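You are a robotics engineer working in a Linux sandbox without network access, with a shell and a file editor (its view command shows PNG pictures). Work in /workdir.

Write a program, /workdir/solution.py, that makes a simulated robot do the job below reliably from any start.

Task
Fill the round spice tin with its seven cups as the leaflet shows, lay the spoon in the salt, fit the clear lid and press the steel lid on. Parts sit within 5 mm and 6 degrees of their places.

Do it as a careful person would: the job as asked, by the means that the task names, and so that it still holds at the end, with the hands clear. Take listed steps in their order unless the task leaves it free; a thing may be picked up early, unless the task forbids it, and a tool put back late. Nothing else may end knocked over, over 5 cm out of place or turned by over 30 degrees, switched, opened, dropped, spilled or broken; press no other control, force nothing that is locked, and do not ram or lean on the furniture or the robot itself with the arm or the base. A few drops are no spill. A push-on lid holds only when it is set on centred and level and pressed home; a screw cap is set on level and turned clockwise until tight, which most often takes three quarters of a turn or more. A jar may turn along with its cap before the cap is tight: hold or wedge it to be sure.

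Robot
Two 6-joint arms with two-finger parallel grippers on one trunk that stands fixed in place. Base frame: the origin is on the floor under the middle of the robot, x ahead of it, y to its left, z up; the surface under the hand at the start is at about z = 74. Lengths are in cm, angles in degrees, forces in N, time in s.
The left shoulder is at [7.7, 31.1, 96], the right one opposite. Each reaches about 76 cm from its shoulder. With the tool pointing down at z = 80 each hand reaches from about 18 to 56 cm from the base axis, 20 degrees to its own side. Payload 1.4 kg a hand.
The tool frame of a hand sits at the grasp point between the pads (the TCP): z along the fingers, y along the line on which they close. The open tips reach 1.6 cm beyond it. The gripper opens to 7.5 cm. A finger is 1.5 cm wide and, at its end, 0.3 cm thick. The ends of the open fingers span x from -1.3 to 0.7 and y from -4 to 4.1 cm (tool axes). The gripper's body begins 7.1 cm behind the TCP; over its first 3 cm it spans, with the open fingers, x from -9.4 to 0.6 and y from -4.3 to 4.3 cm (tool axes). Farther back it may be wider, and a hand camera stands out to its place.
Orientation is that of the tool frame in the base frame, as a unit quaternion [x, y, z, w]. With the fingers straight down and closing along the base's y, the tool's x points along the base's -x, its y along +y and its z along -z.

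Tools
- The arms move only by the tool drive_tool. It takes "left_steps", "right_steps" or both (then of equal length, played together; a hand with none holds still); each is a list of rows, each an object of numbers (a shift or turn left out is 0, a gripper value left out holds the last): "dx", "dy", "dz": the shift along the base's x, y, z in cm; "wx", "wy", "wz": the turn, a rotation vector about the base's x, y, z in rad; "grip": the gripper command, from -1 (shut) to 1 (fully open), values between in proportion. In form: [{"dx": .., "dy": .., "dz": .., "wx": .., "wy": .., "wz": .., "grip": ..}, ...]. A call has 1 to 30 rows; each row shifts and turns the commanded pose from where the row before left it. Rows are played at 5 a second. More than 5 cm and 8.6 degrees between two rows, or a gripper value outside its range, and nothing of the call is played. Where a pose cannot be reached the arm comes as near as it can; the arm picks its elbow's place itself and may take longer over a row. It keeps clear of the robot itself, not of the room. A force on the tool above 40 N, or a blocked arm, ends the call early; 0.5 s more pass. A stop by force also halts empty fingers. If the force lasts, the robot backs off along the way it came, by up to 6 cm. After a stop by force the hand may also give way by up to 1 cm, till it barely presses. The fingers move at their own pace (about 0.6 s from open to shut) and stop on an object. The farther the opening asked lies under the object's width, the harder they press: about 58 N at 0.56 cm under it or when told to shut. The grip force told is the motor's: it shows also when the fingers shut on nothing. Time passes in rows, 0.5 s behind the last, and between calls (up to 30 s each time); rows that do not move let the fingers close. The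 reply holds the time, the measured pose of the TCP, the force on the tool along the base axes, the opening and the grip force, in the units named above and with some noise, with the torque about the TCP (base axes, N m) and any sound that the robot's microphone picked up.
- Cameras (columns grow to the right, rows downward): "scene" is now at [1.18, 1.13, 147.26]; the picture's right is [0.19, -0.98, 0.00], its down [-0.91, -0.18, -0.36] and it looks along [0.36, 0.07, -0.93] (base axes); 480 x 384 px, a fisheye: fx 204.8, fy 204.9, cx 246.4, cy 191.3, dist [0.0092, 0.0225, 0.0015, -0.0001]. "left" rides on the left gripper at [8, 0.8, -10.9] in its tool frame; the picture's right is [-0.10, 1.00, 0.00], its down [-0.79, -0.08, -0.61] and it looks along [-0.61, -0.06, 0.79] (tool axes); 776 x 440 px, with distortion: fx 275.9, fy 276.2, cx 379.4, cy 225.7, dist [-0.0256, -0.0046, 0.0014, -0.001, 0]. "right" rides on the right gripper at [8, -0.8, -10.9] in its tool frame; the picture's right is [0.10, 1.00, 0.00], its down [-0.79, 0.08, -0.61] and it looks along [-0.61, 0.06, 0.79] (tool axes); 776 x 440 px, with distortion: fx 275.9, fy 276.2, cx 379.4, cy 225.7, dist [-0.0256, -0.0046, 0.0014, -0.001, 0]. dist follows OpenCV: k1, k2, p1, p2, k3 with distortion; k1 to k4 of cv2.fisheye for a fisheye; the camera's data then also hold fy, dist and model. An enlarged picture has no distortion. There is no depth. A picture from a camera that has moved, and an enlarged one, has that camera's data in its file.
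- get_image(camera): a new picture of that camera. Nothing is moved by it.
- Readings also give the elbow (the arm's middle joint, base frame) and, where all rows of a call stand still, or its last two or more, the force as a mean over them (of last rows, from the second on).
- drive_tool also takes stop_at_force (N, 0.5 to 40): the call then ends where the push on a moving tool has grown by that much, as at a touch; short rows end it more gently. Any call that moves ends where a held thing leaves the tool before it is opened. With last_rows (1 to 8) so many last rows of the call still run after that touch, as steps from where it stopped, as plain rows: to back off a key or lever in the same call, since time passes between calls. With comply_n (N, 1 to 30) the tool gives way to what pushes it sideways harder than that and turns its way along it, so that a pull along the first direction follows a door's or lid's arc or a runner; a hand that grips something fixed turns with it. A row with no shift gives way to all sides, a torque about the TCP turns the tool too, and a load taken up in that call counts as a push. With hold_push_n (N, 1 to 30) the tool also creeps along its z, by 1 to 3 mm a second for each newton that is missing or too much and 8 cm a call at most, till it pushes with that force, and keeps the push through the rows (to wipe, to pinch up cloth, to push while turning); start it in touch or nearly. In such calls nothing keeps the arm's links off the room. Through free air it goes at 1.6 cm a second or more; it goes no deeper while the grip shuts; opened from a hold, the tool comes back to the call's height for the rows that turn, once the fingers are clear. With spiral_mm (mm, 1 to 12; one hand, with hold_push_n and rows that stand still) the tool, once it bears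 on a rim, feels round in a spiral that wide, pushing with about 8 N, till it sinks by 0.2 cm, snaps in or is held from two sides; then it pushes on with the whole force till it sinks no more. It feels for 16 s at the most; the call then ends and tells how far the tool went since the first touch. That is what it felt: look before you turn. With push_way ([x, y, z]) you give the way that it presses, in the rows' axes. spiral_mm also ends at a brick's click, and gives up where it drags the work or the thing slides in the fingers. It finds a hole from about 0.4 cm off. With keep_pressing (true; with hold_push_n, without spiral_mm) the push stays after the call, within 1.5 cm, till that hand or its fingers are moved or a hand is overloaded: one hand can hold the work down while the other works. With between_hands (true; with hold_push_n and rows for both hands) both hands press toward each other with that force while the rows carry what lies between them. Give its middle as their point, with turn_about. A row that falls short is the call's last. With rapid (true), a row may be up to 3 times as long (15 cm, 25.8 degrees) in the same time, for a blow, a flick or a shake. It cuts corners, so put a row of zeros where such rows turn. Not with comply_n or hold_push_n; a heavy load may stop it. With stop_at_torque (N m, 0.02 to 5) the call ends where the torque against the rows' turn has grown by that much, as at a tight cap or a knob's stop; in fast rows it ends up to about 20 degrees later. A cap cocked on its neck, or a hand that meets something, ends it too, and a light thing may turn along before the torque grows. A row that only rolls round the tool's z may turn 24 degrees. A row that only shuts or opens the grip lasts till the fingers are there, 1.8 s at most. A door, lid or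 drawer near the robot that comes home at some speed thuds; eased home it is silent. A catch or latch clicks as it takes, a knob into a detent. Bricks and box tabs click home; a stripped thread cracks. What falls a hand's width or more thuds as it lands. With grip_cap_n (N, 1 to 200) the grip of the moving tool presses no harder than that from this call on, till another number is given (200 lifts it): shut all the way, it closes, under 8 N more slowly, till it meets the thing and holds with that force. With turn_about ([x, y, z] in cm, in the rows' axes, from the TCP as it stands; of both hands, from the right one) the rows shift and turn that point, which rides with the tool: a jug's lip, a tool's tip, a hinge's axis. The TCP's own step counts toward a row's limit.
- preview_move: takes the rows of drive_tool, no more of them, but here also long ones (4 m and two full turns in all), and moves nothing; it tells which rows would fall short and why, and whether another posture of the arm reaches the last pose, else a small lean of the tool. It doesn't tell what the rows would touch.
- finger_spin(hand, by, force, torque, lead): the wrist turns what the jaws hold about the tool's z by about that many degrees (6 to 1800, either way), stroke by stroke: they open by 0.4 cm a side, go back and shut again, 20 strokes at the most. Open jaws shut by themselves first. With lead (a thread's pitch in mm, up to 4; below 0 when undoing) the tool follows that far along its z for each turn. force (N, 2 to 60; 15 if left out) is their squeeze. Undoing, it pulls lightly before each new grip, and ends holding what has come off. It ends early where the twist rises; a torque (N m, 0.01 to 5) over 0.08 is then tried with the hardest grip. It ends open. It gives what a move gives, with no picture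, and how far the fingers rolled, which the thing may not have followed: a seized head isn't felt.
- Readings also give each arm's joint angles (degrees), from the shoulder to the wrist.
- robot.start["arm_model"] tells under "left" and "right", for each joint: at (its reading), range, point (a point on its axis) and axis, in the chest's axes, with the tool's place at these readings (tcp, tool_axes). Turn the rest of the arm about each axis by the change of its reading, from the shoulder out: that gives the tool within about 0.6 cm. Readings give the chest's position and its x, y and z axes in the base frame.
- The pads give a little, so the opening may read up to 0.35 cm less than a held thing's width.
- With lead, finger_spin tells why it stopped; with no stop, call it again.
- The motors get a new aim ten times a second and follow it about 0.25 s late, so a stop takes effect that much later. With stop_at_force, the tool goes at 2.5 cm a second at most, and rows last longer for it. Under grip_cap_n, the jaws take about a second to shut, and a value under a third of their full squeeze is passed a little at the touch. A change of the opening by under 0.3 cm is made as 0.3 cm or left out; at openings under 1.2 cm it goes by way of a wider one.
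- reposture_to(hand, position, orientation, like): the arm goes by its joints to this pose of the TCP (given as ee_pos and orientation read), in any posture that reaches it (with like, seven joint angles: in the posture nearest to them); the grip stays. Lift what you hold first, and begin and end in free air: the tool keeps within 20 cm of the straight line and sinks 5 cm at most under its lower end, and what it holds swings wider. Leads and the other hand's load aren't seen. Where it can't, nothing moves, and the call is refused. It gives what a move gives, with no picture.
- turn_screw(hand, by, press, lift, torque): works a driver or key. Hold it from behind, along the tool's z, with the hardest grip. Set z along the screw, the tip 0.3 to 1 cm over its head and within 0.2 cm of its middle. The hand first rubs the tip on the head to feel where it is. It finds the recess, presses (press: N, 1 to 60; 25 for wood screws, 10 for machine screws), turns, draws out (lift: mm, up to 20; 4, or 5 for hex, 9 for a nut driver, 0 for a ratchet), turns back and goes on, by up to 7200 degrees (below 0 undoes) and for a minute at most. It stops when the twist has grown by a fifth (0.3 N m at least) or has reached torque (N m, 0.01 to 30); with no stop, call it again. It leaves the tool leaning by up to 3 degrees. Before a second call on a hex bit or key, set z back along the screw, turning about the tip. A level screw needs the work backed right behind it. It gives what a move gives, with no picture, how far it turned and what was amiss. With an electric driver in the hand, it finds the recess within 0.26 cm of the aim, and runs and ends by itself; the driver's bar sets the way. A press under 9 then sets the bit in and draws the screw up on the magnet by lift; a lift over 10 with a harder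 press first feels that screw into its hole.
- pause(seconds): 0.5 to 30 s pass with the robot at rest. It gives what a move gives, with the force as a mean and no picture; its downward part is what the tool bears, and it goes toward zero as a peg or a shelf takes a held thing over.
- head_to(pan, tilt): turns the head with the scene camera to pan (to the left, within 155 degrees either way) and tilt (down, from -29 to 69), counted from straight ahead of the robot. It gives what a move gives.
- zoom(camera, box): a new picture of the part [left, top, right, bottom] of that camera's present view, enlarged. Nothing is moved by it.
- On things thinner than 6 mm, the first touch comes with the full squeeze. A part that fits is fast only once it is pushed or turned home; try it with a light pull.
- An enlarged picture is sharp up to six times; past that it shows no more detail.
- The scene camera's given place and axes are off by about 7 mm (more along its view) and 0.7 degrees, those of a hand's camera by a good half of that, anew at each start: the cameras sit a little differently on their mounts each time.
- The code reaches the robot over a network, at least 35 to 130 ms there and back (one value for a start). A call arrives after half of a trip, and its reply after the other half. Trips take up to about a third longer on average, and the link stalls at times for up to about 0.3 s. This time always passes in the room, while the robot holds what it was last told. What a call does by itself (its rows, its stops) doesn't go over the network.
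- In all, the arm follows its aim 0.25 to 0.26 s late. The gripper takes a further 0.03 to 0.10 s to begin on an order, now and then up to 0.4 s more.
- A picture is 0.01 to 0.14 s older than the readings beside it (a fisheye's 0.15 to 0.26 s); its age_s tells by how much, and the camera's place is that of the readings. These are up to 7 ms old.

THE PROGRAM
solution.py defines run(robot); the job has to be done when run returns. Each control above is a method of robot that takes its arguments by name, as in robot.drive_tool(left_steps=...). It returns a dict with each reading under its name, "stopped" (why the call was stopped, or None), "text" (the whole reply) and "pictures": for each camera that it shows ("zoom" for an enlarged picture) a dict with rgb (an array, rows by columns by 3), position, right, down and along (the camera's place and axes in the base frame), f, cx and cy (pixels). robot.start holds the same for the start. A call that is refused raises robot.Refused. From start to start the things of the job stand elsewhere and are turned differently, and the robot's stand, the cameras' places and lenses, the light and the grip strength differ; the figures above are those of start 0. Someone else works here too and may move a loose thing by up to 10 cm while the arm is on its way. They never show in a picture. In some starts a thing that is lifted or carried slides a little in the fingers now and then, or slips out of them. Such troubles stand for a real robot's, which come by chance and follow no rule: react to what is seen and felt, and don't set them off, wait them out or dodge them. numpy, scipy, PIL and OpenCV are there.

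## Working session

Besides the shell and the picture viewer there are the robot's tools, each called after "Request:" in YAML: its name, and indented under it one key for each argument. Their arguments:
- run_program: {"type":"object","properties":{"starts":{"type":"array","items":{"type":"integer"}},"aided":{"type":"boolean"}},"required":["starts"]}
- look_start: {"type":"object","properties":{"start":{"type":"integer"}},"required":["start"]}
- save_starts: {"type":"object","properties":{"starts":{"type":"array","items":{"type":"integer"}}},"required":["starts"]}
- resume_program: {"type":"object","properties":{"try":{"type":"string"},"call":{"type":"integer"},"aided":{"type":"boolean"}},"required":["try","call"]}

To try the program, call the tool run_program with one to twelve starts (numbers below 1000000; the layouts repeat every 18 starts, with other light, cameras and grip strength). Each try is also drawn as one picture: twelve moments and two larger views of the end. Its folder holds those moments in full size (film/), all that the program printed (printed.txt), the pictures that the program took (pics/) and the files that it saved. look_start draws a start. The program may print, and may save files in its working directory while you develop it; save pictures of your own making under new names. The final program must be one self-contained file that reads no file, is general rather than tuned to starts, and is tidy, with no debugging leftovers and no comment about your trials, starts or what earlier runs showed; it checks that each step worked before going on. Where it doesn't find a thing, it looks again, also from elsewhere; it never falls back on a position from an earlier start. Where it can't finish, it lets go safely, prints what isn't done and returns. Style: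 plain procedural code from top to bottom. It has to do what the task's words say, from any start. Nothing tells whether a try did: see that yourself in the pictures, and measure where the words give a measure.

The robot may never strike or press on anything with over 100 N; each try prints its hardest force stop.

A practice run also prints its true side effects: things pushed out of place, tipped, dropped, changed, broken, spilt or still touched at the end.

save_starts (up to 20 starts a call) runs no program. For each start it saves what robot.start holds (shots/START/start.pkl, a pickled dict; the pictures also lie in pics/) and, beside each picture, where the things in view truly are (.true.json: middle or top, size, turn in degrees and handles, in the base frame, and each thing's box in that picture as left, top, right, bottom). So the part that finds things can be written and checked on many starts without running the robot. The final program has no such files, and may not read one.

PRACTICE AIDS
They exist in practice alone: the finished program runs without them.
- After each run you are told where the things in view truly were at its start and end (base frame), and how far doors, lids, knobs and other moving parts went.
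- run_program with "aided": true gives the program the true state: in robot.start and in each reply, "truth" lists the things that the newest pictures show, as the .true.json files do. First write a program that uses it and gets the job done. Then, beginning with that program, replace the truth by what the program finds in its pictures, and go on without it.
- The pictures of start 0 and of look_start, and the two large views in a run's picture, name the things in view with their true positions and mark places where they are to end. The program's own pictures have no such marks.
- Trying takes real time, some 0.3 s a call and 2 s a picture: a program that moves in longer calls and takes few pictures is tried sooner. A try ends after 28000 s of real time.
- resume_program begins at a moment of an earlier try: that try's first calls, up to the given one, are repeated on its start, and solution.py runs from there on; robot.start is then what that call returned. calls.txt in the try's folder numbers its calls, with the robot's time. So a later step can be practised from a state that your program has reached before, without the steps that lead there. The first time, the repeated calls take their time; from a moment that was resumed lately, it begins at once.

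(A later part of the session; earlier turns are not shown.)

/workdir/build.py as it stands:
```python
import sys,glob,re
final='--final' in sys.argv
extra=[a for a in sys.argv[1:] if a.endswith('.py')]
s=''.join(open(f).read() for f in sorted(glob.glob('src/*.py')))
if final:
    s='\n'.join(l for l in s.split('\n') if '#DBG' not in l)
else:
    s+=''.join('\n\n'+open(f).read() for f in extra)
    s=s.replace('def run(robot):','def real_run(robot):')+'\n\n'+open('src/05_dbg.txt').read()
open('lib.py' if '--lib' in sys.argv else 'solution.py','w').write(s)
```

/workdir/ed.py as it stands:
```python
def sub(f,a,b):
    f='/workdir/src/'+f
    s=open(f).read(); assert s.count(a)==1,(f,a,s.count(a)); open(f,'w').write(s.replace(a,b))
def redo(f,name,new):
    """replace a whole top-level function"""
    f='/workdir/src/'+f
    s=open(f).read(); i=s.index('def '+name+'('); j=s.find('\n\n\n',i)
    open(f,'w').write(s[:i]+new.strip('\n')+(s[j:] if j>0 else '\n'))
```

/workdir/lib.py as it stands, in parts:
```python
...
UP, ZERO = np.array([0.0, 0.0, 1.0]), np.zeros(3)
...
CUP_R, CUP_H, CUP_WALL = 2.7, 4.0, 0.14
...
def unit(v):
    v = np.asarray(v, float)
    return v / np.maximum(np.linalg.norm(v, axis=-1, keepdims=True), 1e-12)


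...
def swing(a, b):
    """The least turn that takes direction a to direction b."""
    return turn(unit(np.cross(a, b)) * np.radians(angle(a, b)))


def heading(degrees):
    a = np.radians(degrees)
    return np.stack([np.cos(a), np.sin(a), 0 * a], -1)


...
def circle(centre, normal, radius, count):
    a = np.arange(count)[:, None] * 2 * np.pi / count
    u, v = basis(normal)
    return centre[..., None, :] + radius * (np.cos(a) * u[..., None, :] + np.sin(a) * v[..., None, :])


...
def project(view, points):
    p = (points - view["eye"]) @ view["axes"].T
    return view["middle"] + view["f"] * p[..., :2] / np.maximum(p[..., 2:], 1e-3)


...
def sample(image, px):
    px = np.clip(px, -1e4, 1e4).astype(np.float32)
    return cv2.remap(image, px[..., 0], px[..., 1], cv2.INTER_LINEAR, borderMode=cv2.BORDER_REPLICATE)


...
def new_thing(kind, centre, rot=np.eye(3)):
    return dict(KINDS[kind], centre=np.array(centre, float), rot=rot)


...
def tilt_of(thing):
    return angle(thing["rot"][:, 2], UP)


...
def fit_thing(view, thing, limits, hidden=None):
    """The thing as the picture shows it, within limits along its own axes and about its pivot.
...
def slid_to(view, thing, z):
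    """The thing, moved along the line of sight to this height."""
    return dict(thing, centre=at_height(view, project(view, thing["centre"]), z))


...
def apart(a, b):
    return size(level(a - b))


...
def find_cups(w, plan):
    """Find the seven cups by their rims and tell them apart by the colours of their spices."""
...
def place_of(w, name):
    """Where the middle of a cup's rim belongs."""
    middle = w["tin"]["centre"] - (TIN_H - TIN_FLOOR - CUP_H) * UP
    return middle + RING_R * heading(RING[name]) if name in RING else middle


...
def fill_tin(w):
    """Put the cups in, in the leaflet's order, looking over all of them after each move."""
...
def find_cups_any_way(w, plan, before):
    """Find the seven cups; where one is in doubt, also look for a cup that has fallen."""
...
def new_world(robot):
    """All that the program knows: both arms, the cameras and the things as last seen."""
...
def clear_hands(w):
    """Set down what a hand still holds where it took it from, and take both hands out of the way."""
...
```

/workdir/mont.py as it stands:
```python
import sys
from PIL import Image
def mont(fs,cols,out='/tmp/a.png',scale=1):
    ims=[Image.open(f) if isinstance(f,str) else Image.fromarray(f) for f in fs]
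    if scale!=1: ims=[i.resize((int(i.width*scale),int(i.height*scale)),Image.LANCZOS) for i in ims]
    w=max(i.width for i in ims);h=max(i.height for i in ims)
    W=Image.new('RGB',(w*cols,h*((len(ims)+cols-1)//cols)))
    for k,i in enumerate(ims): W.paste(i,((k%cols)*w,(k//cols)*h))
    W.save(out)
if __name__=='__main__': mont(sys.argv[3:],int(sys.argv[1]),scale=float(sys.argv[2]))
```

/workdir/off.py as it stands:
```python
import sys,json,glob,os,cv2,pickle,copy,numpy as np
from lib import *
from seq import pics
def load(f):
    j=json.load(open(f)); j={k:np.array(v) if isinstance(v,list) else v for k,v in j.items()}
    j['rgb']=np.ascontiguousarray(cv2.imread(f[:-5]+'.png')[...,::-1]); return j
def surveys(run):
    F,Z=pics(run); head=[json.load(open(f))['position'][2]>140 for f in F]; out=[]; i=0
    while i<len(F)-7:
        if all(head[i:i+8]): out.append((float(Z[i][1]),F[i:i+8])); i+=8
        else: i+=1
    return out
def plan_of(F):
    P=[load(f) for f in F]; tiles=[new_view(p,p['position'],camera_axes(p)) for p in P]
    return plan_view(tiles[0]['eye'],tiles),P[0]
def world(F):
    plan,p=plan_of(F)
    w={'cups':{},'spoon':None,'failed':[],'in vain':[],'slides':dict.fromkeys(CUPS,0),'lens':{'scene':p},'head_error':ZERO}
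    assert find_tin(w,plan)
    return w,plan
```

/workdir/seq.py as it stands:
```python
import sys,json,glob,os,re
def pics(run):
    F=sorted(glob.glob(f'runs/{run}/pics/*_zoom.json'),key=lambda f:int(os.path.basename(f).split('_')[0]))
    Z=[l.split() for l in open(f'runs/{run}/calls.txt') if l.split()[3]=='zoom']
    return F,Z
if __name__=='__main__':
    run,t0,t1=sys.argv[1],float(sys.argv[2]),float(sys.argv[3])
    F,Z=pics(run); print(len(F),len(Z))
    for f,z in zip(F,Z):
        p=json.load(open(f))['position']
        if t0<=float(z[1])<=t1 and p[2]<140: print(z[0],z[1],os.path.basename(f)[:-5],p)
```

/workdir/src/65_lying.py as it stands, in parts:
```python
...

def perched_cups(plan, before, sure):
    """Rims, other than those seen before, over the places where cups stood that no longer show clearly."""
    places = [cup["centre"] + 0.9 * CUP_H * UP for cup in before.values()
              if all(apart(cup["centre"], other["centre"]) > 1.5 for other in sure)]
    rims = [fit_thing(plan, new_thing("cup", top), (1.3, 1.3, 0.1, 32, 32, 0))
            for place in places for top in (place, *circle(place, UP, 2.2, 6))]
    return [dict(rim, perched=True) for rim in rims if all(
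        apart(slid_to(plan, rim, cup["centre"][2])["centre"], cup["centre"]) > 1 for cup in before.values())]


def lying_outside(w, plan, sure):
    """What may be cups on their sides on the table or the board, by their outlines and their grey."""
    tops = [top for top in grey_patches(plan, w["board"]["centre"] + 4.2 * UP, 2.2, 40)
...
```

Request:
run_program:
  starts: [90170,90171,90172,90173,90174,90175,90176,90177,90178,90179,90180,90181]

```text
start 90170: the program ran to its end; ended at 1213 s after 938 calls; force stops 0; side effects: none; picture: runs/090_start90170/film.png
truly, at the start (base frame, cm): round spice tin middle [42.0, -10.3, 77.4], turned -91.0 degrees; salt cup middle [40.0, 12.5, 76.8], turned -90.0 degrees; turmeric cup middle [28.5, 21.2, 76.8], turned 93.0 degrees; chilli cup middle [58.6, 21.7, 76.0], turned -122.0 degrees; fennel cup middle [49.0, 12.5, 76.8], turned -90.0 degrees; mustard cup middle [37.6, 22.9, 76.8], turned 61.0 degrees; coriander cup middle [46.5, 30.6, 76.8], turned -142.0 degrees; cumin cup middle [49.0, 21.5, 76.8], turned -90.0 degrees; little spice spoon middle [30.2, 11.2, 75.2], turned -76.0 degrees; clear inner lid middle [30.6, -53.3, 75.5], turned 88.0 degrees; spice tin lid middle [45.9, -32.3, 76.1], turned 92.0 degrees; grey drying mat middle [41.4, -40.9, 74.2], turned -88.0 degrees; square beech board middle [40.0, 21.5, 74.4], turned -90.0 degrees
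truly, at the end (base frame, cm): round spice tin middle [42.0, -10.3, 77.4], turned -91.0 degrees; salt cup middle [42.1, -10.4, 76.3], turned -111.0 degrees; turmeric cup middle [47.7, -10.5, 76.3], turned 170.0 degrees; fennel cup middle [39.2, -5.5, 76.3], turned -133.0 degrees; mustard cup middle [36.3, -10.3, 76.3], turned 69.0 degrees; cumin cup middle [44.8, -15.5, 76.3], turned -140.0 degrees; little spice spoon middle [42.0, -10.5, 76.9], turned -91.0 degrees; spice tin lid middle [42.0, -10.3, 81.4], turned -148.0 degrees; grey drying mat middle [41.4, -40.9, 74.2], turned -88.0 degrees
Done.

start 90171: the program ran to its end; ended at 1356 s after 1044 calls; force stops 0; side effects: none; picture: runs/090_start90171/film.png
truly, at the start (base frame, cm): round spice tin middle [48.5, -7.0, 77.4], turned -90.0 degrees; salt cup middle [40.9, 6.8, 76.7], turned -108.0 degrees; turmeric cup middle [36.0, 21.5, 76.8], turned -90.0 degrees; chilli cup middle [54.2, 27.2, 76.8], turned -143.0 degrees; fennel cup middle [61.6, 14.0, 76.3], turned 88.0 degrees; mustard cup middle [33.2, 37.5, 76.4], turned -119.0 degrees; coriander cup middle [51.1, 37.5, 76.4], turned 55.0 degrees; cumin cup middle [64.9, 25.6, 76.0], turned -87.0 degrees; little spice spoon middle [31.0, 15.2, 74.9], turned 48.0 degrees; clear inner lid middle [40.9, -55.5, 75.5], turned -106.0 degrees; spice tin lid middle [43.2, -30.8, 76.1], turned -147.0 degrees; square beech board middle [45.0, 21.5, 74.4], turned -90.0 degrees; grey drying mat middle [44.9, -38.2, 74.2], turned -90.0 degrees
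truly, at the end (base frame, cm): round spice tin middle [48.6, -7.0, 77.4], turned -90.0 degrees; salt cup middle [48.7, -7.0, 76.3], turned 153.0 degrees; turmeric cup middle [54.4, -7.0, 76.3], turned -155.0 degrees; chilli cup middle [51.6, -2.0, 76.3], turned -161.0 degrees; fennel cup middle [45.9, -2.0, 76.3], turned 117.0 degrees; mustard cup middle [43.0, -6.9, 76.3], turned -144.0 degrees; coriander cup middle [45.7, -11.9, 76.3], turned 2.0 degrees; cumin cup middle [51.5, -11.8, 76.3], turned -50.0 degrees; little spice spoon middle [48.9, -7.0, 76.9], turned -89.0 degrees; clear inner lid middle [48.6, -6.9, 79.3], turned -38.0 degrees; spice tin lid middle [48.6, -7.0, 81.4], turned -117.0 degrees; grey drying mat middle [44.9, -38.2, 74.2], turned -90.0 degrees
A move was cut short: stopped in row 3 (right hand): the held thing left the tool; the commanded pose is now the measured one
Done.

start 90172: the program ran to its end; ended at 1242 s after 954 calls; force stops 0; side effects: none; picture: runs/090_start90172/film.png
truly, at the start (base frame, cm): round spice tin middle [35.4, -14.4, 77.4], turned -83.0 degrees; salt cup middle [32.6, 1.7, 76.6], turned -6.0 degrees; turmeric cup middle [23.1, 15.4, 76.8], turned 154.0 degrees; chilli cup middle [44.0, 25.5, 76.8], turned -90.0 degrees; fennel cup middle [44.0, 7.5, 76.8], turned -90.0 degrees; mustard cup middle [25.4, 29.8, 76.8], turned -132.0 degrees; coriander cup middle [34.1, 23.0, 76.8], turned 93.0 degrees; cumin cup middle [44.0, 16.5, 76.8], turned -90.0 degrees; little spice spoon middle [20.1, 3.9, 75.0], turned 152.0 degrees; clear inner lid middle [28.6, -58.4, 75.5], turned 85.0 degrees; spice tin lid middle [41.6, -40.2, 76.1], turned 82.0 degrees; square beech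 board middle [35.0, 16.5, 74.4], turned -90.0 degrees; spice tin leaflet middle [69.3, -15.4, 87.3], turned -96.0 degrees; grey drying mat middle [35.7, -48.0, 74.2], turned -98.0 degrees
truly, at the end (base frame, cm): round spice tin middle [35.4, -14.4, 77.4], turned -83.0 degrees; salt cup middle [35.5, -14.5, 76.3], turned -107.0 degrees; turmeric cup middle [41.2, -14.4, 76.3], turned 2.0 degrees; chilli cup middle [38.4, -9.2, 76.3], turned -45.0 degrees; fennel cup middle [32.5, -9.6, 76.3], turned -22.0 degrees; mustard cup middle [29.7, -14.5, 76.3], turned -41.0 degrees; coriander cup middle [32.7, -19.2, 76.3], turned 133.0 degrees; cumin cup middle [38.4, -19.4, 76.3], turned -152.0 degrees; little spice spoon middle [35.4, -14.5, 76.9], turned -90.0 degrees; spice tin lid middle [35.4, -14.4, 81.4], turned 117.0 degrees; grey drying mat middle [35.7, -48.0, 74.2], turned -98.0 degrees
A move was cut short: stopped in row 3 (right hand): the held thing left the tool; the commanded pose is now the measured one
Done.

start 90173: the program ran to its end; ended at 1075 s after 868 calls; force stops 0; side effects: none; picture: runs/090_start90173/film.png
truly, at the start (base frame, cm): round spice tin middle [42.2, -7.8, 77.4], turned -90.0 degrees; salt cup middle [45.1, 13.9, 76.8], turned 178.0 degrees; turmeric cup middle [30.4, 37.0, 76.5], turned 118.0 degrees; chilli cup middle [55.4, 28.9, 76.5], turned 22.0 degrees; fennel cup middle [59.2, 17.0, 76.0], turned -157.0 degrees; mustard cup middle [44.2, 38.4, 76.0], turned 91.0 degrees; coriander cup middle [31.3, 20.5, 76.8], turned -26.0 degrees; cumin cup middle [49.0, 21.5, 76.8], turned -90.0 degrees; little spice spoon middle [32.8, 11.5, 75.2], turned -128.0 degrees; clear inner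 lid middle [41.3, -52.6, 75.5], turned 168.0 degrees; spice tin lid middle [46.3, -30.6, 76.1], turned 93.0 degrees; square beech board middle [40.0, 21.5, 74.4], turned -90.0 degrees
truly, at the end (base frame, cm): round spice tin middle [42.2, -7.8, 77.4], turned -90.0 degrees; salt cup middle [42.4, -7.9, 76.3], turned 158.0 degrees; turmeric cup middle [48.1, -7.7, 76.3], turned 28.0 degrees; chilli cup middle [45.1, -2.8, 76.3], turned 56.0 degrees; fennel cup middle [39.4, -2.7, 76.3], turned 147.0 degrees; mustard cup middle [36.6, -7.9, 76.3], turned 81.0 degrees; coriander cup middle [39.6, -12.8, 76.3], turned -105.0 degrees; cumin cup middle [45.3, -12.9, 76.3], turned -155.0 degrees; little spice spoon middle [42.4, -8.0, 76.9], turned -90.0 degrees; clear inner lid middle [42.3, -7.9, 79.3], turned -137.0 degrees; spice tin lid middle [42.2, -7.8, 81.4], turned 39.0 degrees; grey drying mat middle [42.0, -39.3, 74.2], turned -87.0 degrees
Done.

start 90174: the program ran to its end; ended at 1177 s after 890 calls; force stops 0; side effects: none; picture: runs/090_start90174/film.png
truly, at the start (base frame, cm): round spice tin middle [37.9, -24.8, 77.4], turned -89.0 degrees; salt cup middle [35.0, -2.5, 76.8], turned -90.0 degrees; turmeric cup middle [27.9, 5.0, 76.8], turned 104.0 degrees; chilli cup middle [44.0, 15.5, 76.8], turned -90.0 degrees; fennel cup middle [44.0, -2.5, 76.8], turned -90.0 degrees; mustard cup middle [27.4, 16.0, 76.8], turned -94.0 degrees; coriander cup middle [35.9, 22.4, 76.4], turned -13.0 degrees; cumin cup middle [48.7, 7.0, 76.8], turned -34.0 degrees; little spice spoon middle [21.7, -8.1, 74.5], turned 162.0 degrees; clear inner lid middle [36.4, -68.9, 75.5], turned -113.0 degrees; spice tin lid middle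 [42.0, -46.5, 76.1], turned 90.0 degrees; square beech board middle [35.0, 6.5, 74.4], turned -90.0 degrees; spice tin leaflet middle [69.3, -25.3, 87.3], turned -83.0 degrees; grey drying mat middle [37.2, -55.0, 74.2], turned -90.0 degrees
truly, at the end (base frame, cm): round spice tin middle [38.0, -24.8, 77.4], turned -89.0 degrees; salt cup middle [38.1, -24.8, 76.3], turned -125.0 degrees; turmeric cup middle [43.9, -24.7, 76.3], turned 20.0 degrees; chilli cup middle [40.8, -19.8, 76.3], turned -93.0 degrees; fennel cup middle [35.2, -19.9, 76.3], turned -140.0 degrees; mustard cup middle [32.3, -24.7, 76.3], turned -159.0 degrees; coriander cup middle [35.2, -29.6, 76.3], turned -38.0 degrees; cumin cup middle [40.9, -29.9, 76.3], turned -143.0 degrees; little spice spoon middle [38.2, -25.0, 76.9], turned -90.0 degrees; clear inner lid middle [38.0, -24.7, 79.3], turned -148.0 degrees; spice tin lid middle [38.0, -24.8, 81.4], turned 125.0 degrees; grey drying mat middle [37.2, -55.0, 74.2], turned -90.0 degrees
Done.

start 90175: the program ran to its end; ended at 1471 s after 1078 calls; force stops 0; side effects: none; picture: runs/090_start90175/film.png
truly, at the start (base frame, cm): round spice tin middle [53.5, -12.0, 77.4], turned -90.0 degrees; salt cup middle [57.2, 10.1, 76.8], turned -67.0 degrees; turmeric cup middle [45.0, 15.7, 76.8], turned -110.0 degrees; chilli cup middle [58.7, 21.1, 76.8], turned 94.0 degrees; fennel cup middle [66.6, 14.2, 76.3], turned -4.0 degrees; mustard cup middle [38.7, 24.7, 76.8], turned 64.0 degrees; coriander cup middle [49.5, 32.6, 76.4], turned 10.0 degrees; cumin cup middle [69.8, 24.5, 76.0], turned -133.0 degrees; little spice spoon middle [41.0, 2.3, 74.8], turned 41.0 degrees; clear inner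 lid middle [41.5, -59.7, 75.5], turned -74.0 degrees; spice tin lid middle [54.0, -32.4, 76.1], turned -91.0 degrees; grey drying mat middle [52.2, -43.2, 74.2], turned -92.0 degrees
truly, at the end (base frame, cm): round spice tin middle [53.5, -12.0, 77.4], turned -90.0 degrees; salt cup middle [53.7, -12.1, 76.3], turned -107.0 degrees; turmeric cup middle [59.4, -12.0, 76.3], turned -169.0 degrees; mustard cup middle [47.9, -12.0, 76.3], turned 0.0 degrees; coriander cup middle [50.7, -17.0, 76.3], turned -20.0 degrees; cumin cup middle [56.5, -17.1, 76.3], turned 98.0 degrees; little spice spoon middle [53.8, -12.3, 76.9], turned -91.0 degrees; spice tin lid middle [53.5, -12.0, 81.4], turned -71.0 degrees
Done.

start 90176: the program ran to its end; ended at 1305 s after 1001 calls; force stops 0; side effects: none; picture: runs/090_start90176/film.png
truly, at the start (base frame, cm): round spice tin middle [48.5, -12.0, 77.4], turned -90.0 degrees; salt cup middle [45.0, 7.5, 76.8], turned -90.0 degrees; turmeric cup middle [44.0, 14.9, 76.8], turned -15.0 degrees; chilli cup middle [64.4, 12.3, 76.0], turned 76.0 degrees; fennel cup middle [54.0, 7.5, 76.8], turned -90.0 degrees; mustard cup middle [38.4, 31.2, 76.7], turned 94.0 degrees; coriander cup middle [48.0, 27.4, 76.8], turned -22.0 degrees; cumin cup middle [61.2, 26.1, 76.4], turned -12.0 degrees; little spice spoon middle [34.7, 0.2, 74.4], turned -91.0 degrees; clear inner lid middle [38.6, -61.5, 75.5], turned -74.0 degrees; spice tin lid middle [36.8, -36.4, 76.1], turned 37.0 degrees; square beech board middle [45.0, 16.5, 74.4], turned -90.0 degrees; grey drying mat middle [46.9, -44.2, 74.2], turned -90.0 degrees
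truly, at the end (base frame, cm): round spice tin middle [48.5, -12.0, 77.4], turned -90.0 degrees; salt cup middle [48.6, -12.0, 76.3], turned -110.0 degrees; turmeric cup middle [54.3, -12.1, 76.3], turned -79.0 degrees; fennel cup middle [45.7, -6.9, 76.3], turned -31.0 degrees; mustard cup middle [42.8, -12.0, 76.3], turned -5.0 degrees; coriander cup middle [45.8, -16.8, 76.3], turned -61.0 degrees; little spice spoon middle [48.6, -12.0, 76.9], turned -90.0 degrees; spice tin lid middle [48.5, -12.0, 81.4], turned 72.0 degrees; grey drying mat middle [46.9, -44.2, 74.2], turned -90.0 degrees
A move was cut short: stopped in row 3 (right hand): the held thing left the tool; the commanded pose is now the measured one
Done.

start 90177: the program ran to its end; ended at 1662 s after 1271 calls; force stops 0; side effects: none; picture: runs/090_start90177/film.png
truly, at the start (base frame, cm): round spice tin middle [50.5, -8.3, 77.4], turned -94.0 degrees; salt cup middle [46.1, 10.5, 76.8], turned 111.0 degrees; turmeric cup middle [44.2, 24.3, 76.8], turned -60.0 degrees; chilli cup middle [59.0, 30.5, 76.8], turned -90.0 degrees; fennel cup middle [59.0, 12.5, 76.8], turned -90.0 degrees; mustard cup middle [38.3, 33.8, 76.8], turned 51.0 degrees; coriander cup middle [50.6, 34.2, 76.8], turned 77.0 degrees; cumin cup middle [67.2, 21.3, 76.0], turned 179.0 degrees; little spice spoon middle [35.6, 11.6, 74.8], turned -64.0 degrees; clear inner lid middle [50.3, -55.6, 75.5], turned -148.0 degrees; spice tin lid middle [56.3, -30.8, 76.1], turned 88.0 degrees; grey drying mat middle [51.2, -39.2, 74.2], turned -92.0 degrees; square beech board middle [50.0, 21.5, 74.4], turned -90.0 degrees
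truly, at the end (base frame, cm): round spice tin middle [50.5, -8.2, 77.4], turned -94.0 degrees; salt cup middle [50.4, -8.2, 76.3], turned 100.0 degrees; turmeric cup middle [56.2, -8.3, 76.3], turned -102.0 degrees; chilli cup middle [53.6, -3.3, 76.3], turned -108.0 degrees; mustard cup middle [44.8, -8.3, 76.3], turned 23.0 degrees; coriander cup middle [47.8, -13.2, 76.3], turned 109.0 degrees; little spice spoon middle [50.5, -8.1, 76.9], turned -90.0 degrees; clear inner lid middle [50.6, -8.3, 79.3], turned -100.0 degrees; spice tin lid middle [50.5, -8.2, 81.4], turned 113.0 degrees
Done.

start 90178: the program ran to its end; ended at 1014 s after 820 calls; force stops 0; side effects: none; picture: runs/090_start90178/film.png
truly, at the start (base frame, cm): round spice tin middle [43.5, -2.0, 77.4], turned -90.0 degrees; salt cup middle [40.0, 17.5, 76.8], turned -90.0 degrees; turmeric cup middle [31.0, 26.5, 76.8], turned -90.0 degrees; chilli cup middle [58.2, 33.4, 76.0], turned -98.0 degrees; fennel cup middle [49.0, 17.5, 76.8], turned -90.0 degrees; mustard cup middle [52.0, 42.1, 76.5], turned 122.0 degrees; coriander cup middle [41.5, 25.6, 76.8], turned 87.0 degrees; cumin cup middle [56.7, 24.4, 76.0], turned -158.0 degrees; little spice spoon middle [34.1, 14.2, 75.2], turned 75.0 degrees; clear inner lid middle [34.2, -47.6, 75.5], turned 66.0 degrees; spice tin lid middle [44.5, -24.3, 76.1], turned 88.0 degrees; square beech board middle [40.0, 26.5, 74.4], turned -90.0 degrees; grey drying mat middle [39.4, -32.6, 74.2], turned -92.0 degrees; spice tin leaflet middle [72.6, 1.5, 87.3], turned -90.0 degrees
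truly, at the end (base frame, cm): round spice tin middle [43.5, -2.0, 77.4], turned -90.0 degrees; salt cup middle [43.7, -2.2, 76.3], turned -19.0 degrees; turmeric cup middle [49.3, -2.1, 76.3], turned -168.0 degrees; fennel cup middle [40.5, 2.8, 76.3], turned -135.0 degrees; mustard cup middle [37.8, -2.1, 76.3], turned 106.0 degrees; coriander cup middle [40.6, -7.0, 76.3], turned -34.0 degrees; cumin cup middle [46.3, -7.1, 76.3], turned 130.0 degrees; little spice spoon middle [43.7, -2.3, 76.9], turned -88.0 degrees; clear inner lid middle [43.5, -2.0, 79.3], turned 143.0 degrees; spice tin lid middle [43.5, -2.0, 81.4], turned 148.0 degrees; grey drying mat middle [39.4, -32.6, 74.2], turned -92.0 degrees; square beech board middle [40.0, 26.5, 74.4], turned -90.0 degrees
A move was cut short: stopped in row 7 (left hand): the held thing left the tool; the commanded pose is now the measured one
Done.

start 90179: the program ran to its end; ended at 1222 s after 995 calls; force stops 0; side effects: none; picture: runs/090_start90179/film.png
truly, at the start (base frame, cm): round spice tin middle [48.5, -17.0, 77.4], turned -90.0 degrees; salt cup middle [45.1, 5.3, 76.8], turned -92.0 degrees; turmeric cup middle [36.0, 19.9, 76.8], turned -125.0 degrees; chilli cup middle [62.3, 12.6, 76.0], turned -126.0 degrees; fennel cup middle [54.1, 5.1, 76.8], turned -92.0 degrees; mustard cup middle [38.8, 28.2, 76.8], turned -53.0 degrees; coriander cup middle [46.2, 15.5, 76.8], turned -70.0 degrees; cumin cup middle [54.3, 14.1, 76.8], turned -92.0 degrees; little spice spoon middle [31.3, 2.4, 75.2], turned -124.0 degrees; clear inner lid middle [43.5, -64.2, 75.5], turned 134.0 degrees; spice tin lid middle [46.0, -37.8, 76.1], turned 175.0 degrees; square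 beech board middle [45.3, 14.3, 74.4], turned -92.0 degrees; grey drying mat middle [47.7, -46.8, 74.2], turned -88.0 degrees
truly, at the end (base frame, cm): round spice tin middle [48.5, -17.0, 77.4], turned -90.0 degrees; salt cup middle [48.7, -17.0, 76.3], turned -122.0 degrees; turmeric cup middle [54.2, -16.9, 76.3], turned 165.0 degrees; chilli cup middle [51.4, -12.1, 76.3], turned -135.0 degrees; fennel cup middle [45.6, -12.0, 76.3], turned -27.0 degrees; mustard cup middle [42.8, -17.0, 76.3], turned -146.0 degrees; coriander cup middle [45.7, -21.9, 76.3], turned -78.0 degrees; cumin cup middle [51.3, -22.0, 76.3], turned 145.0 degrees; little spice spoon middle [48.6, -17.0, 76.9], turned -90.0 degrees; clear inner lid middle [48.6, -17.0, 79.3], turned 180.0 degrees; spice tin lid middle [48.5, -17.0, 81.4], turned -160.0 degrees; grey drying mat middle [47.7, -46.8, 74.2], turned -88.0 degrees
Done.

start 90180: the program ran to its end; ended at 1150 s after 916 calls; force stops 0; side effects: none; picture: runs/090_start90180/film.png
truly, at the start (base frame, cm): round spice tin middle [43.5, -12.0, 77.4], turned -90.0 degrees; salt cup middle [27.2, 22.9, 76.8], turned -97.0 degrees; turmeric cup middle [37.8, 16.3, 76.8], turned 177.0 degrees; chilli cup middle [59.4, 26.2, 76.0], turned -12.0 degrees; fennel cup middle [49.0, 7.5, 76.8], turned -90.0 degrees; mustard cup middle [27.6, 31.8, 76.5], turned 11.0 degrees; coriander cup middle [49.8, 27.8, 76.8], turned -106.0 degrees; cumin cup middle [51.0, 17.7, 76.8], turned 158.0 degrees; little spice spoon middle [27.7, 3.9, 75.2], turned 149.0 degrees; clear inner lid middle [34.7, -56.6, 75.5], turned 24.0 degrees; spice tin lid middle [46.3, -33.1, 76.1], turned 89.0 degrees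; square beech board middle [40.0, 16.5, 74.4], turned -90.0 degrees; grey drying mat middle [41.5, -41.5, 74.2], turned -91.0 degrees; spice tin leaflet middle [72.5, -15.3, 87.3], turned -88.0 degrees
truly, at the end (base frame, cm): round spice tin middle [43.5, -12.0, 77.4], turned -90.0 degrees; salt cup middle [43.6, -12.1, 76.3], turned -57.0 degrees; turmeric cup middle [49.3, -11.8, 76.3], turned 106.0 degrees; fennel cup middle [40.5, -7.1, 76.3], turned -13.0 degrees; mustard cup middle [37.8, -12.1, 76.3], turned -83.0 degrees; coriander cup middle [40.7, -16.9, 76.3], turned 158.0 degrees; cumin cup middle [46.5, -16.9, 76.3], turned 26.0 degrees; little spice spoon middle [43.6, -12.2, 76.9], turned -90.0 degrees; clear inner lid middle [43.6, -12.0, 79.3], turned 130.0 degrees; spice tin lid middle [43.5, -12.0, 81.4], turned 24.0 degrees; grey drying mat middle [41.5, -41.5, 74.2], turned -91.0 degrees
Done.

start 90181: the program ran to its end; ended at 938 s after 676 calls; force stops 0; side effects: none; picture: runs/090_start90181/film.png
truly, at the start (base frame, cm): round spice tin middle [49.1, -12.8, 77.4], turned -84.0 degrees; salt cup middle [34.3, 18.3, 76.5], turned -48.0 degrees; turmeric cup middle [47.7, 31.9, 76.5], turned 2.0 degrees; chilli cup middle [66.3, 16.6, 76.4], turned -93.0 degrees; fennel cup middle [59.0, 7.5, 76.8], turned -90.0 degrees; mustard cup middle [57.6, 28.3, 76.8], turned -31.0 degrees; coriander cup middle [50.7, 19.7, 76.8], turned 88.0 degrees; cumin cup middle [59.0, 16.5, 76.8], turned -90.0 degrees; little spice spoon middle [40.2, 5.7, 75.2], turned -105.0 degrees; clear inner lid middle [47.0, -58.9, 75.5], turned -140.0 degrees; spice tin lid middle [53.7, -33.9, 76.1], turned -179.0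 degrees; square beech board middle [50.0, 16.5, 74.4], turned -90.0 degrees; grey drying mat middle [52.9, -44.2, 74.2], turned -92.0 degrees
truly, at the end (base frame, cm): round spice tin middle [49.1, -12.8, 77.4], turned -84.0 degrees; salt cup middle [49.2, -12.7, 76.3], turned -82.0 degrees; turmeric cup middle [54.8, -12.9, 76.3], turned -71.0 degrees; chilli cup middle [52.1, -7.7, 76.3], turned -101.0 degrees; fennel cup middle [46.3, -8.2, 76.3], turned -166.0 degrees; mustard cup middle [57.6, 28.3, 76.8], turned -30.0 degrees; coriander cup middle [50.7, 19.7, 76.8], turned 88.0 degrees; cumin cup middle [46.8, -8.1, 80.0], turned 172.0 degrees; little spice spoon middle [40.2, 5.7, 75.2], turned -105.0 degrees; clear inner lid middle [47.0, -58.9, 75.5], turned -140.0 degrees; spice tin lid middle [53.7, -33.9, 76.1], turned -179.0 degrees; grey drying mat middle [52.9, -44.2, 74.2], turned -92.0 degrees
A move was cut short: stopped in row 14 (right hand): the held thing left the tool; the commanded pose is now the measured one
Not done: the cups in the tin, the spoon in the salt, the clear lid fitted, the steel lid pressed on
```

```bash
cd /workdir; python3 build.py --lib; python3 - <<'E'
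from off import *
from mont import mont
run='090_start90181'
S=surveys(run); print([round(t) for t,F in S])
F,Z=pics(run)
print([(z[0],z[1]) for f,z in zip(F,Z) if json.load(open(f))['position'][2]<140 and float(z[1])>400])
ims=[]
for tm,F in S[-22::3]:
    w,plan=world(F)
    x,y=np.mgrid[12:-12:-0.0625,12:-12:-0.0625]; Q=w['tin']['centre']+np.stack([x,y,0*x],-1)
    im=np.ascontiguousarray((255*(sample(plan['rgb'],project(plan,Q))/255.)**0.7).astype(np.uint8))
    cv2.putText(im,'%.0f'%tm,(4,18),0,0.6,(255,255,0),2); ims.append(im)
mont(ims,4)
E
grep -n "left the tool" runs/090_start90181/calls.txt | head
```

```text
[18, 116, 191, 276, 347, 432, 501, 589, 663, 717, 748, 778, 808, 820, 832, 843, 874, 885, 896, 908, 923, 937]
[('308', '402.3'), ('311', '404.6'), ('320', '413.1'), ('340', '443.8'), ('341', '444.2'), ('347', '450.8'), ('350', '453.3'), ('361', '468.3'), ('386', '514.4'), ('387', '515.0'), ('391', '519.4'), ('394', '521.9'), ('397', '524.3'), ('408', '538.0'), ('410', '540.8'), ('411', '541.2'), ('414', '544.7'), ('415', '545.0'), ('417', '546.3'), ('418', '546.6'), ('421', '549.6'), ('422', '549.9'), ('428', '555.3'), ('429', '555.7'), ('433', '560.1'), ('434', '560.4'), ('438', '565.4'), ('463', '602.4'), ('464', '603.0'), ('469', '608.6'), ('472', '611.0'), ('475', '613.3'), ('478', '615.7'), ('489', '632.1'), ('514', '676.6'), ('519', '682.3'), ('522', '684.6'), ('533', '699.2'), ('549', '736.7'), ('550', '737.4'), ('564', '767.4'), ('565', '767.8'), ('579', '797.3'), ('580', '797.7'), ('618', '862.6'), ('619', '863.1')]
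```

View /tmp/a.png

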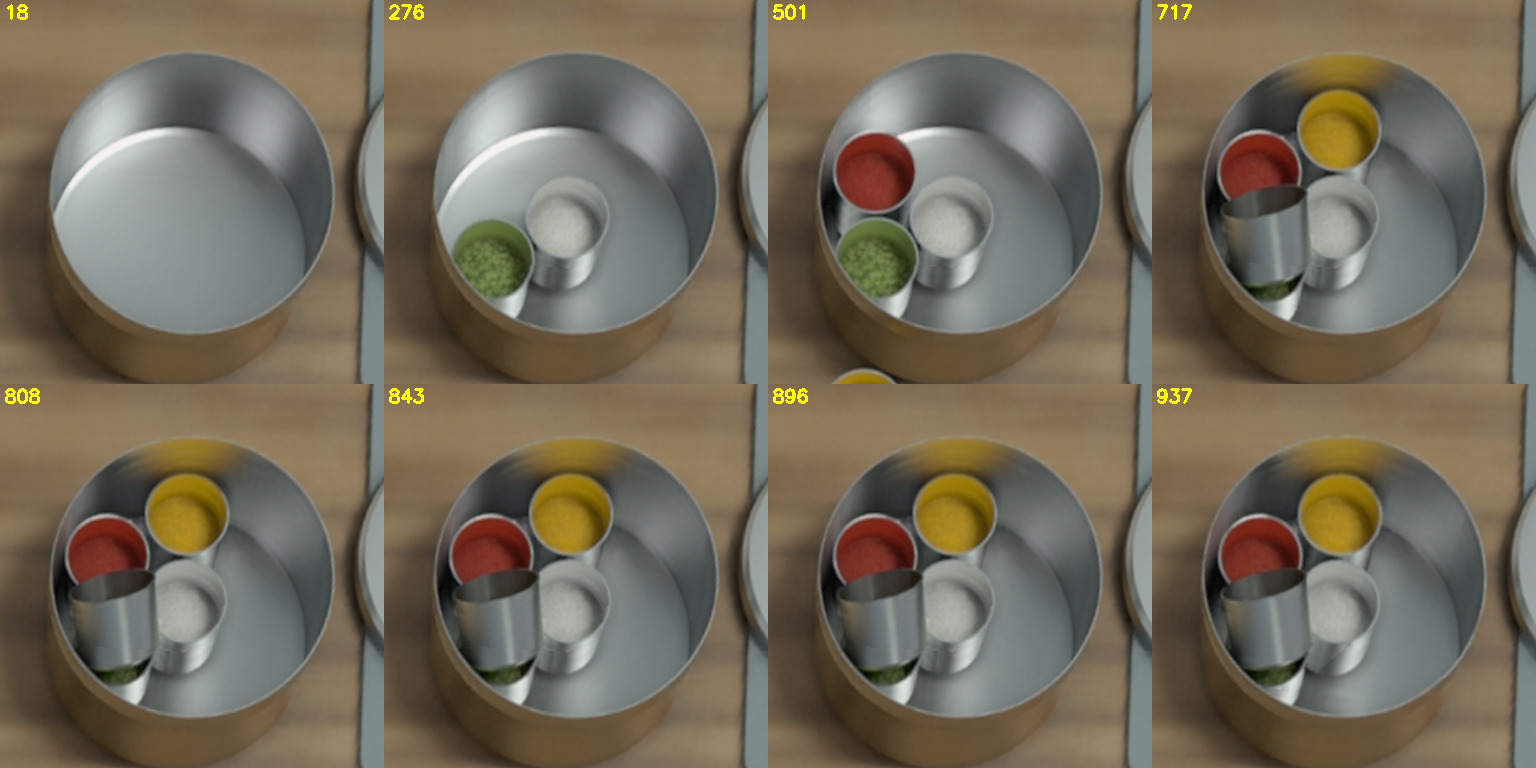

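```bash
cd /workdir && cat > t96.py <<'E'
from off import *
import time
run='090_start90181'
S=surveys(run)
w,plan=world(S[8][1]); w['tried']=[]; w['fallen']=None
find_cups(w,plan); before=dict(w['cups']); del before['cumin']
for tm,F in S[9:12]:
    w2,plan=world(F); w2.update(tried=[],fallen=None)
    t=time.time(); ok=find_cups_any_way(w2,plan,before)
    print(tm,ok,'tin',w2['tin']['centre'],time.time()-t)
    for c in sorted(w2.get('dbg fallen',[]),key=lambda c:-c['cover'])[:6]: print('  %.2f'%c['cover'],np.round(c['centre']-w2['tin']['centre'],1),'perched' in c,'%.0f'%tilt_of(c),np.round(c['rot'][:,2],2))
    print('  perched:')
    for c in sorted([c for c in w2['dbg fallen'] if 'perched' in c],key=lambda c:-c['cover'])[:3]: print('  %.2f'%c['cover'],np.round(c['centre']-w2['tin']['centre'],1),'%.0f'%tilt_of(c),np.round(c['rot'][:,2],2))
    under=before['fennel']['centre']; R=[]; t=time.time()
    for way in heading(np.arange(0,360,45)):
        n=unit(UP+0.8*way)
        R.append(fit_thing(plan,new_thing('cup',under+1.4*UP+2.3*n,swing(UP,n)),(1.2,1.2,0.3,18,18,0)))
    print('  steep',time.time()-t)
    for c in sorted(R,key=lambda c:-c['cover'])[:4]: print('  %.2f'%c['cover'],np.round(c['centre']-w2['tin']['centre'],1),'%.0f'%tilt_of(c),np.round(c['rot'][:,2],2))
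print(np.round(under-w['tin']['centre'],1))
E
python3 t96.py 2>&1 | grep -vE "standing|cups \["; grep -n "pitch" src/60_cups.py | head -3; sed -n 1,118p src/50_handle.py
```

```text
716.6 True tin [ 48.38 -11.9   80.8 ] 7.561887979507446
  0.63 [-3.4  4.9  1.1] True 19 [-0.27 -0.19  0.94]
  0.62 [-2.1  4.8 -3.8] False 0 [0. 0. 1.]
  0.61 [-2.9  4.8 -3.8] False 0 [ 0. -0.  1.]
  0.60 [-4.9  0.4 -3.8] False 0 [-0.  0.  1.]
  0.60 [-0.3  6.   1.1] True 17 [0.27 0.13 0.95]
  0.59 [ 3.2 -3.2 -4.1] False 29 [-0.32  0.36  0.88]
  perched:
  0.63 [-3.4  4.9  1.1] 19 [-0.27 -0.19  0.94]
  0.60 [-0.3  6.   1.1] 17 [0.27 0.13 0.95]
  0.57 [-2.8  1.6  1.1] 19 [0.3  0.13 0.94]
  steep 0.6684770584106445
  0.65 [-0.9  5.1  0.5] 42 [0.64 0.2  0.74]
  0.65 [-1.2  5.1  0.9] 42 [0.64 0.2  0.74]
  0.61 [-3.7  4.9  1.5] 20 [-0.21 -0.26  0.94]
  0.59 [-0.1  5.2  0.9] 23 [ 0.38 -0.07  0.92]
747.7 True tin [ 48.35 -11.9   80.8 ] 7.3493101596832275
  0.62 [-2.   4.7 -3.8] False 0 [-0.  0.  1.]
  0.62 [ 4.  -2.6 -4. ] False 29 [-0.32  0.36  0.88]
  0.61 [-4.9  0.4 -3.8] False 0 [ 0. -0.  1.]
  0.60 [-0.3  6.   1.1] True 16 [0.26 0.09 0.96]
  0.60 [-3.4  4.9  1.1] True 22 [-0.28 -0.25  0.93]
  0.60 [-2.2  6.4 -3.8] False 0 [-0. -0.  1.]
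  perched:
  0.60 [-0.3  6.   1.1] 16 [0.26 0.09 0.96]
  0.60 [-3.4  4.9  1.1] 22 [-0.28 -0.25  0.93]
  0.57 [-2.7  1.6  1.1] 19 [0.3  0.13 0.95]
  steep 0.6410131454467773
  0.66 [-0.8  5.1  0.4] 42 [0.64 0.2  0.74]
  0.64 [-1.1  5.1  0.8] 42 [0.64 0.2  0.74]
  0.59 [-3.5  4.8  1.2] 21 [-0.32 -0.17  0.93]
  0.59 [-3.7  4.8  1.5] 21 [-0.22 -0.28  0.93]
777.5 True tin [ 48.35 -11.9   80.8 ] 7.1248109340667725
  0.63 [-2.2  5.9 -3.8] False 0 [-0. -0.  1.]
  0.63 [-3.4  4.9  1.1] True 12 [-0.12 -0.18  0.98]
  0.62 [-2.   4.7 -3.8] False 0 [-0.  0.  1.]
  0.60 [-4.9  0.4 -3.8] False 0 [0. 0. 1.]
  0.59 [-2.8  4.8 -3.8] False 0 [-0. -0.  1.]
  0.58 [-2.8  1.6  1.1] True 19 [0.29 0.15 0.94]
  perched:
  0.63 [-3.4  4.9  1.1] 12 [-0.12 -0.18  0.98]
  0.58 [-2.8  1.6  1.1] 19 [0.29 0.15 0.94]
  0.56 [-3.6  5.2  1.1] 13 [-0.23 -0.04  0.97]
  steep 0.6348609924316406
  0.66 [-0.9  5.1  0.4] 42 [0.64 0.2  0.75]
  0.65 [-1.1  5.1  0.8] 42 [0.64 0.2  0.74]
  0.60 [-3.7  4.8  1.6] 24 [-0.24 -0.34  0.91]
  0.60 [-0.1  5.2  0.9] 22 [ 0.37 -0.07  0.93]
[-2.7  5.  -2.5]
5:CUP_HOLDS = [new_hold("cup", hand, 2 * CUP_R, pitch, grip_point(pitch, inset, 0.9))
6:             for hand in HANDS for pitch in range(0, 65, 5) for inset in (0.25, 0.6, 0.95)]
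7:SLIDE_HOLDS = [new_hold("cup", hand, SPREAD, pitch, grip_point(pitch, 0.8 - pitch / 57, 0.7))


# ---------------------------------------------------------------- taking and setting down

def pose_over(arm, station, height):
    return tool_pose(arm["hold"], station["centre"] + height * UP, station["rot"])


def too_far(arm, station):
    """Whether the stretched arm would fall clearly short of a station."""
    pos, rot = as_read(arm, *pose_over(arm, station, 0))
    dbg("   reach", size(forward(arm, inverse(arm, pos, rot)[0])[0] - pos), inverse(arm, pos, rot)[1])  #DBG
    return size(forward(arm, inverse(arm, pos, rot)[0])[0] - pos) > 0.6


def settle(w, arm, station, height, within, look):
    """Look and set the hand right till it is at this height over a station. Gives up where that does
    no good, as when the hand pushes the thing that it steers by."""
    for looks in range(4):
        if not look(height) or too_far(arm, station):
            return False
        off = off_by(arm, *pose_over(arm, station, height))
        dbg("stage", height, off, "est", held_thing(arm)["centre"])  #DBG
        truth(w)  #DBG
        if off < 1.4 * within:
            break
        if looks and off > 0.35 + 2 * within or not go(w, arm, *pose_over(arm, station, height), within):
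            return False
    return True


def approach(w, arm, station, stages, look):
    """Come down to a station in stages (height, accuracy), settling at each."""
    if too_far(arm, station):
        return False
    for height, within in stages:
        pos, rot = pose_over(arm, station, height)
        above = pos + UP * max(pose_of(arm)[0][2] - pos[2], 0)
        if not (go(w, arm, above, rot, 2 * within) and creep(w, arm, pos, rot, 0.7 + height / 5)
                and settle(w, arm, station, height, within, look)):
            return False
    return True


def locate_nearby(w, arm, thing):
    """Tie the hand's pose anew to a thing that it has come close to, as long as the camera looks down on it."""
    return camera_over(arm, thing) < 2.5 or locate(w, arm, thing, 0.8, 4) or locate(w, arm, thing, 2.0, 8)


def look_into_tin(w, arm, rot):
    """Bring the hand over the tin, where its camera sees the whole rim, and find the tin."""
    if not travel(w, arm, w["tin"]["centre"] - rot[:, 2] * 7.5 / -rot[2, 2], rot):
        return False
    if not locate(w, arm, dict(tin_and_cups(w, arm), least=0.44), 3.5, 8):
        return False
    arm["offsets"].append(arm["offset"])
    return True


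def lies_inside(w, thing):
    return in_tin(w, thing["centre"]) and thing["centre"][2] < w["tin"]["centre"][2] - 0.5


def feel_ground(w, arm, thing):
    """A small thing's picture tells its distance poorly. Touch the ground beside it with the open
    fingers, and set the hand's pose right along the line of sight."""
    pos, rot = pose_of(arm)
    sight = unit(thing["centre"] - pos - rot @ arm["eye"])
    push_down(w, arm, 2, 16)
    pos, rot = pose_of(arm)
    tips = pos + finger_points(arm["gap"]) @ rot.T
    grounds = [TABLE_Z + BOARD_H * (beyond_board(w, tips) < edge) for edge in (-0.4, 0.4)]
    error = min(((tips[:, 2] - ground).min() for ground in grounds), key=abs)
    dbg("FELT", error, (sight * sight[2] + 0.1 * UP) / (sight[2] ** 2 + 0.1), w["reply"][arm["hand"] + "_ft_force"])  #DBG
    if abs(error) < 1.3:
        arm["offset"] = arm["offset"] - error * (sight * sight[2] + 0.1 * UP) / (sight[2] ** 2 + 0.1)
    rise(w, arm, 1.0, 0.5)


def reach_for(w, move, thing):
    """Bring the open fingers to either side of a thing. Tells whether they got there."""
    station, arm, inside = move["start"], w[move["hold"]["hand"]], lies_inside(w, thing)
    arm["hold"] = move["hold"]
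    pos, rot = pose_over(arm, station, 0)
    park(w, w[arm["other"]])
    if not (look_into_tin(w, arm, rot) if inside else travel(w, arm, pos + 7 * UP, rot)):
        return False
    if len(arm["fingers"]) < 4 and arm["gap"] > OPEN - 0.3:
        sight_fingers(w, arm)
    if not (inside or locate(w, arm, thing, 3.5, 9)):
        w["in vain"].append(thing["centre"])
        return False
    set_gap(w, arm, arm["hold"]["width"] + station["spare"])
    if not approach(w, arm, station, ((4.4, 0.1), (1.7, 0.1)) if inside else ((3.5, 0.3), (1.6, 0.12)),
                    lambda height: locate_nearby(w, arm, tin_and_cups(w, arm) if inside else thing)):
        return False
    if station.get("by_touch"):
        feel_ground(w, arm, thing)
        go(w, arm, pos + 0.6 * UP, rot, 0.08)
        creep(w, arm, pos + 0.15 * UP, rot)
    arm["offsets"].append(arm["offset"])
    creep(w, arm, pos, rot)
    if pose_of(arm)[0][2] < pos[2] - 0.45:
        go(w, arm, pos, rot, 0.1)
    miss = (pos - pose_of(arm)[0]) @ rot
    arm["hold"] = dict(arm["hold"], centre=arm["hold"]["centre"] + miss * [1, 0, 1])
    return size(miss) < 0.6


def take(w, move, thing, force):
    """Grip a thing and lift it clear. Tells whether the hand holds it."""
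    arm, inside = w[move["hold"]["hand"]], lies_inside(w, thing)
    w["failed"].append((move["hold"], thing["centre"]))
    if not reach_for(w, move, thing):
        return False
    set_gap(w, arm, 0, force)
    arm.update(loaded=True, source=move["start"])
    truth(w)  #DBG
```

```bash
cd /workdir && python3 - <<'E'
from ed import *
redo('65_lying.py','perched_cups','''def perched_cups(plan, before, sure):
    """Rims, other than those seen before, over the places where cups stood that no longer show clearly:
    of a cup that rests on such a cup, or that leans steeply with its bottom sunk into it."""
    places = [cup["centre"] for cup in before.values()
              if all(apart(cup["centre"], other["centre"]) > 1.5 for other in sure)]
    rims = [fit_thing(plan, new_thing("cup", top + 0.9 * CUP_H * UP), (1.3, 1.3, 0.1, 32, 32, 0))
            for place in places for top in (place, *circle(place, UP, 2.2, 6))]
    rims += [fit_thing(plan, new_thing("cup", place + 1.5 * UP + 2.3 * lean, swing(UP, lean)), (1.2, 1.2, 0.3, 18, 18, 0))
             for place in places for lean in unit(UP + 0.8 * heading(np.arange(0, 360, 45)))]
    return [dict(rim, perched=True) for rim in rims if all(
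        apart(slid_to(plan, rim, cup["centre"][2])["centre"], cup["centre"]) > 1 for cup in before.values())]
''')
sub('65_lying.py','''    rims += [fit_thing(plan, new_thing("cup", place + 1.5 * UP + 2.3 * lean, swing(UP, lean)), (1.2, 1.2, 0.3, 18, 18, 0))
             for place in places for lean in unit(UP + 0.8 * heading(np.arange(0, 360, 45)))]
''','''    steep = [new_thing("cup", place + 1.5 * UP + 2.3 * lean, swing(UP, lean))
             for place in places for lean in unit(UP + 0.8 * heading(np.arange(0, 360, 45)))]
    rims += [fit_thing(plan, guess, (1.2, 1.2, 0.3, 18, 18, 0)) for guess in steep]
''')
E
cat > x19.py <<'E'
real_any = find_cups_any_way
H = {"first": True}


def find_cups_any_way(w, plan, before):
    if H["first"]:
        H["first"] = False
        find_cups(w, plan)
        before = {n: c for n, c in w["cups"].items() if n in ("mustard", "coriander")}
        before.update({n: new_thing("cup", place_of(w, n)) for n in ("salt", "fennel", "chilli", "turmeric")})
    return real_any(w, plan, before)


def run(robot):
    w = new_world(robot)
    print(fill_tin(w))
    clear_hands(w)
E
python3 build.py --lib; python3 t96.py 2>&1 | grep -vE "standing|cups \[" | head -4; python3 build.py x19.py; awk '$1>=533 && $1<=541' runs/090_start90181/calls.txt
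```

```text
716.6 True tin [ 48.38 -11.9   80.8 ] 8.20687985420227
  0.65 [-1.   5.1  0.6] True 42 [0.64 0.2  0.74]
  0.65 [-1.1  5.1  0.8] True 42 [0.64 0.2  0.74]
  0.63 [-3.4  4.9  1.1] True 19 [-0.27 -0.19  0.94]
533 699.2 s zoom
534 703.8 s drive_tool
535 706.2 s drive_tool
536 712.9 s drive_tool
537 714.7 s drive_tool
538 716.5 s drive_tool
539 716.6 s zoom
540 716.7 s zoom
541 716.8 s zoom
```

Request:
resume_program:
  try: "090_start90181"
  call: 538

```text
start 90181: the program ran to its end; ended at 1293 s after 448 calls; force stops 0; side effects: none; picture: runs/091_start90181/film.png
truly, at the start (base frame, cm): round spice tin middle [49.1, -12.8, 77.4], turned -84.0 degrees; salt cup middle [34.3, 18.3, 76.5], turned -48.0 degrees; turmeric cup middle [47.7, 31.9, 76.5], turned 2.0 degrees; chilli cup middle [66.3, 16.6, 76.4], turned -93.0 degrees; fennel cup middle [59.0, 7.5, 76.8], turned -90.0 degrees; mustard cup middle [57.6, 28.3, 76.8], turned -31.0 degrees; coriander cup middle [50.7, 19.7, 76.8], turned 88.0 degrees; cumin cup middle [59.0, 16.5, 76.8], turned -90.0 degrees; little spice spoon middle [40.2, 5.7, 75.2], turned -105.0 degrees; clear inner lid middle [47.0, -58.9, 75.5], turned -140.0 degrees; spice tin lid middle [53.7, -33.9, 76.1], turned -179.0 degrees; square beech board middle [50.0, 16.5, 74.4], turned -90.0 degrees; grey drying mat middle [52.9, -44.2, 74.2], turned -92.0 degrees
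truly, at the end (base frame, cm): round spice tin middle [49.1, -12.8, 77.4], turned -84.0 degrees; salt cup middle [49.2, -12.8, 76.3], turned -81.0 degrees; turmeric cup middle [54.8, -12.9, 76.3], turned -71.0 degrees; chilli cup middle [52.1, -7.7, 76.3], turned -101.0 degrees; fennel cup middle [46.1, -7.8, 76.3], turned -165.0 degrees; mustard cup middle [43.3, -12.8, 76.3], turned -74.0 degrees; coriander cup middle [46.1, -17.7, 76.3], turned 122.0 degrees; cumin cup middle [52.0, -17.8, 76.3], turned 65.0 degrees; clear inner lid middle [47.0, -58.9, 75.5], turned -140.0 degrees; spice tin lid middle [53.7, -33.9, 76.1], turned -179.0 degrees; grey drying mat middle [52.9, -44.2, 74.2], turned -92.0 degrees
True
```

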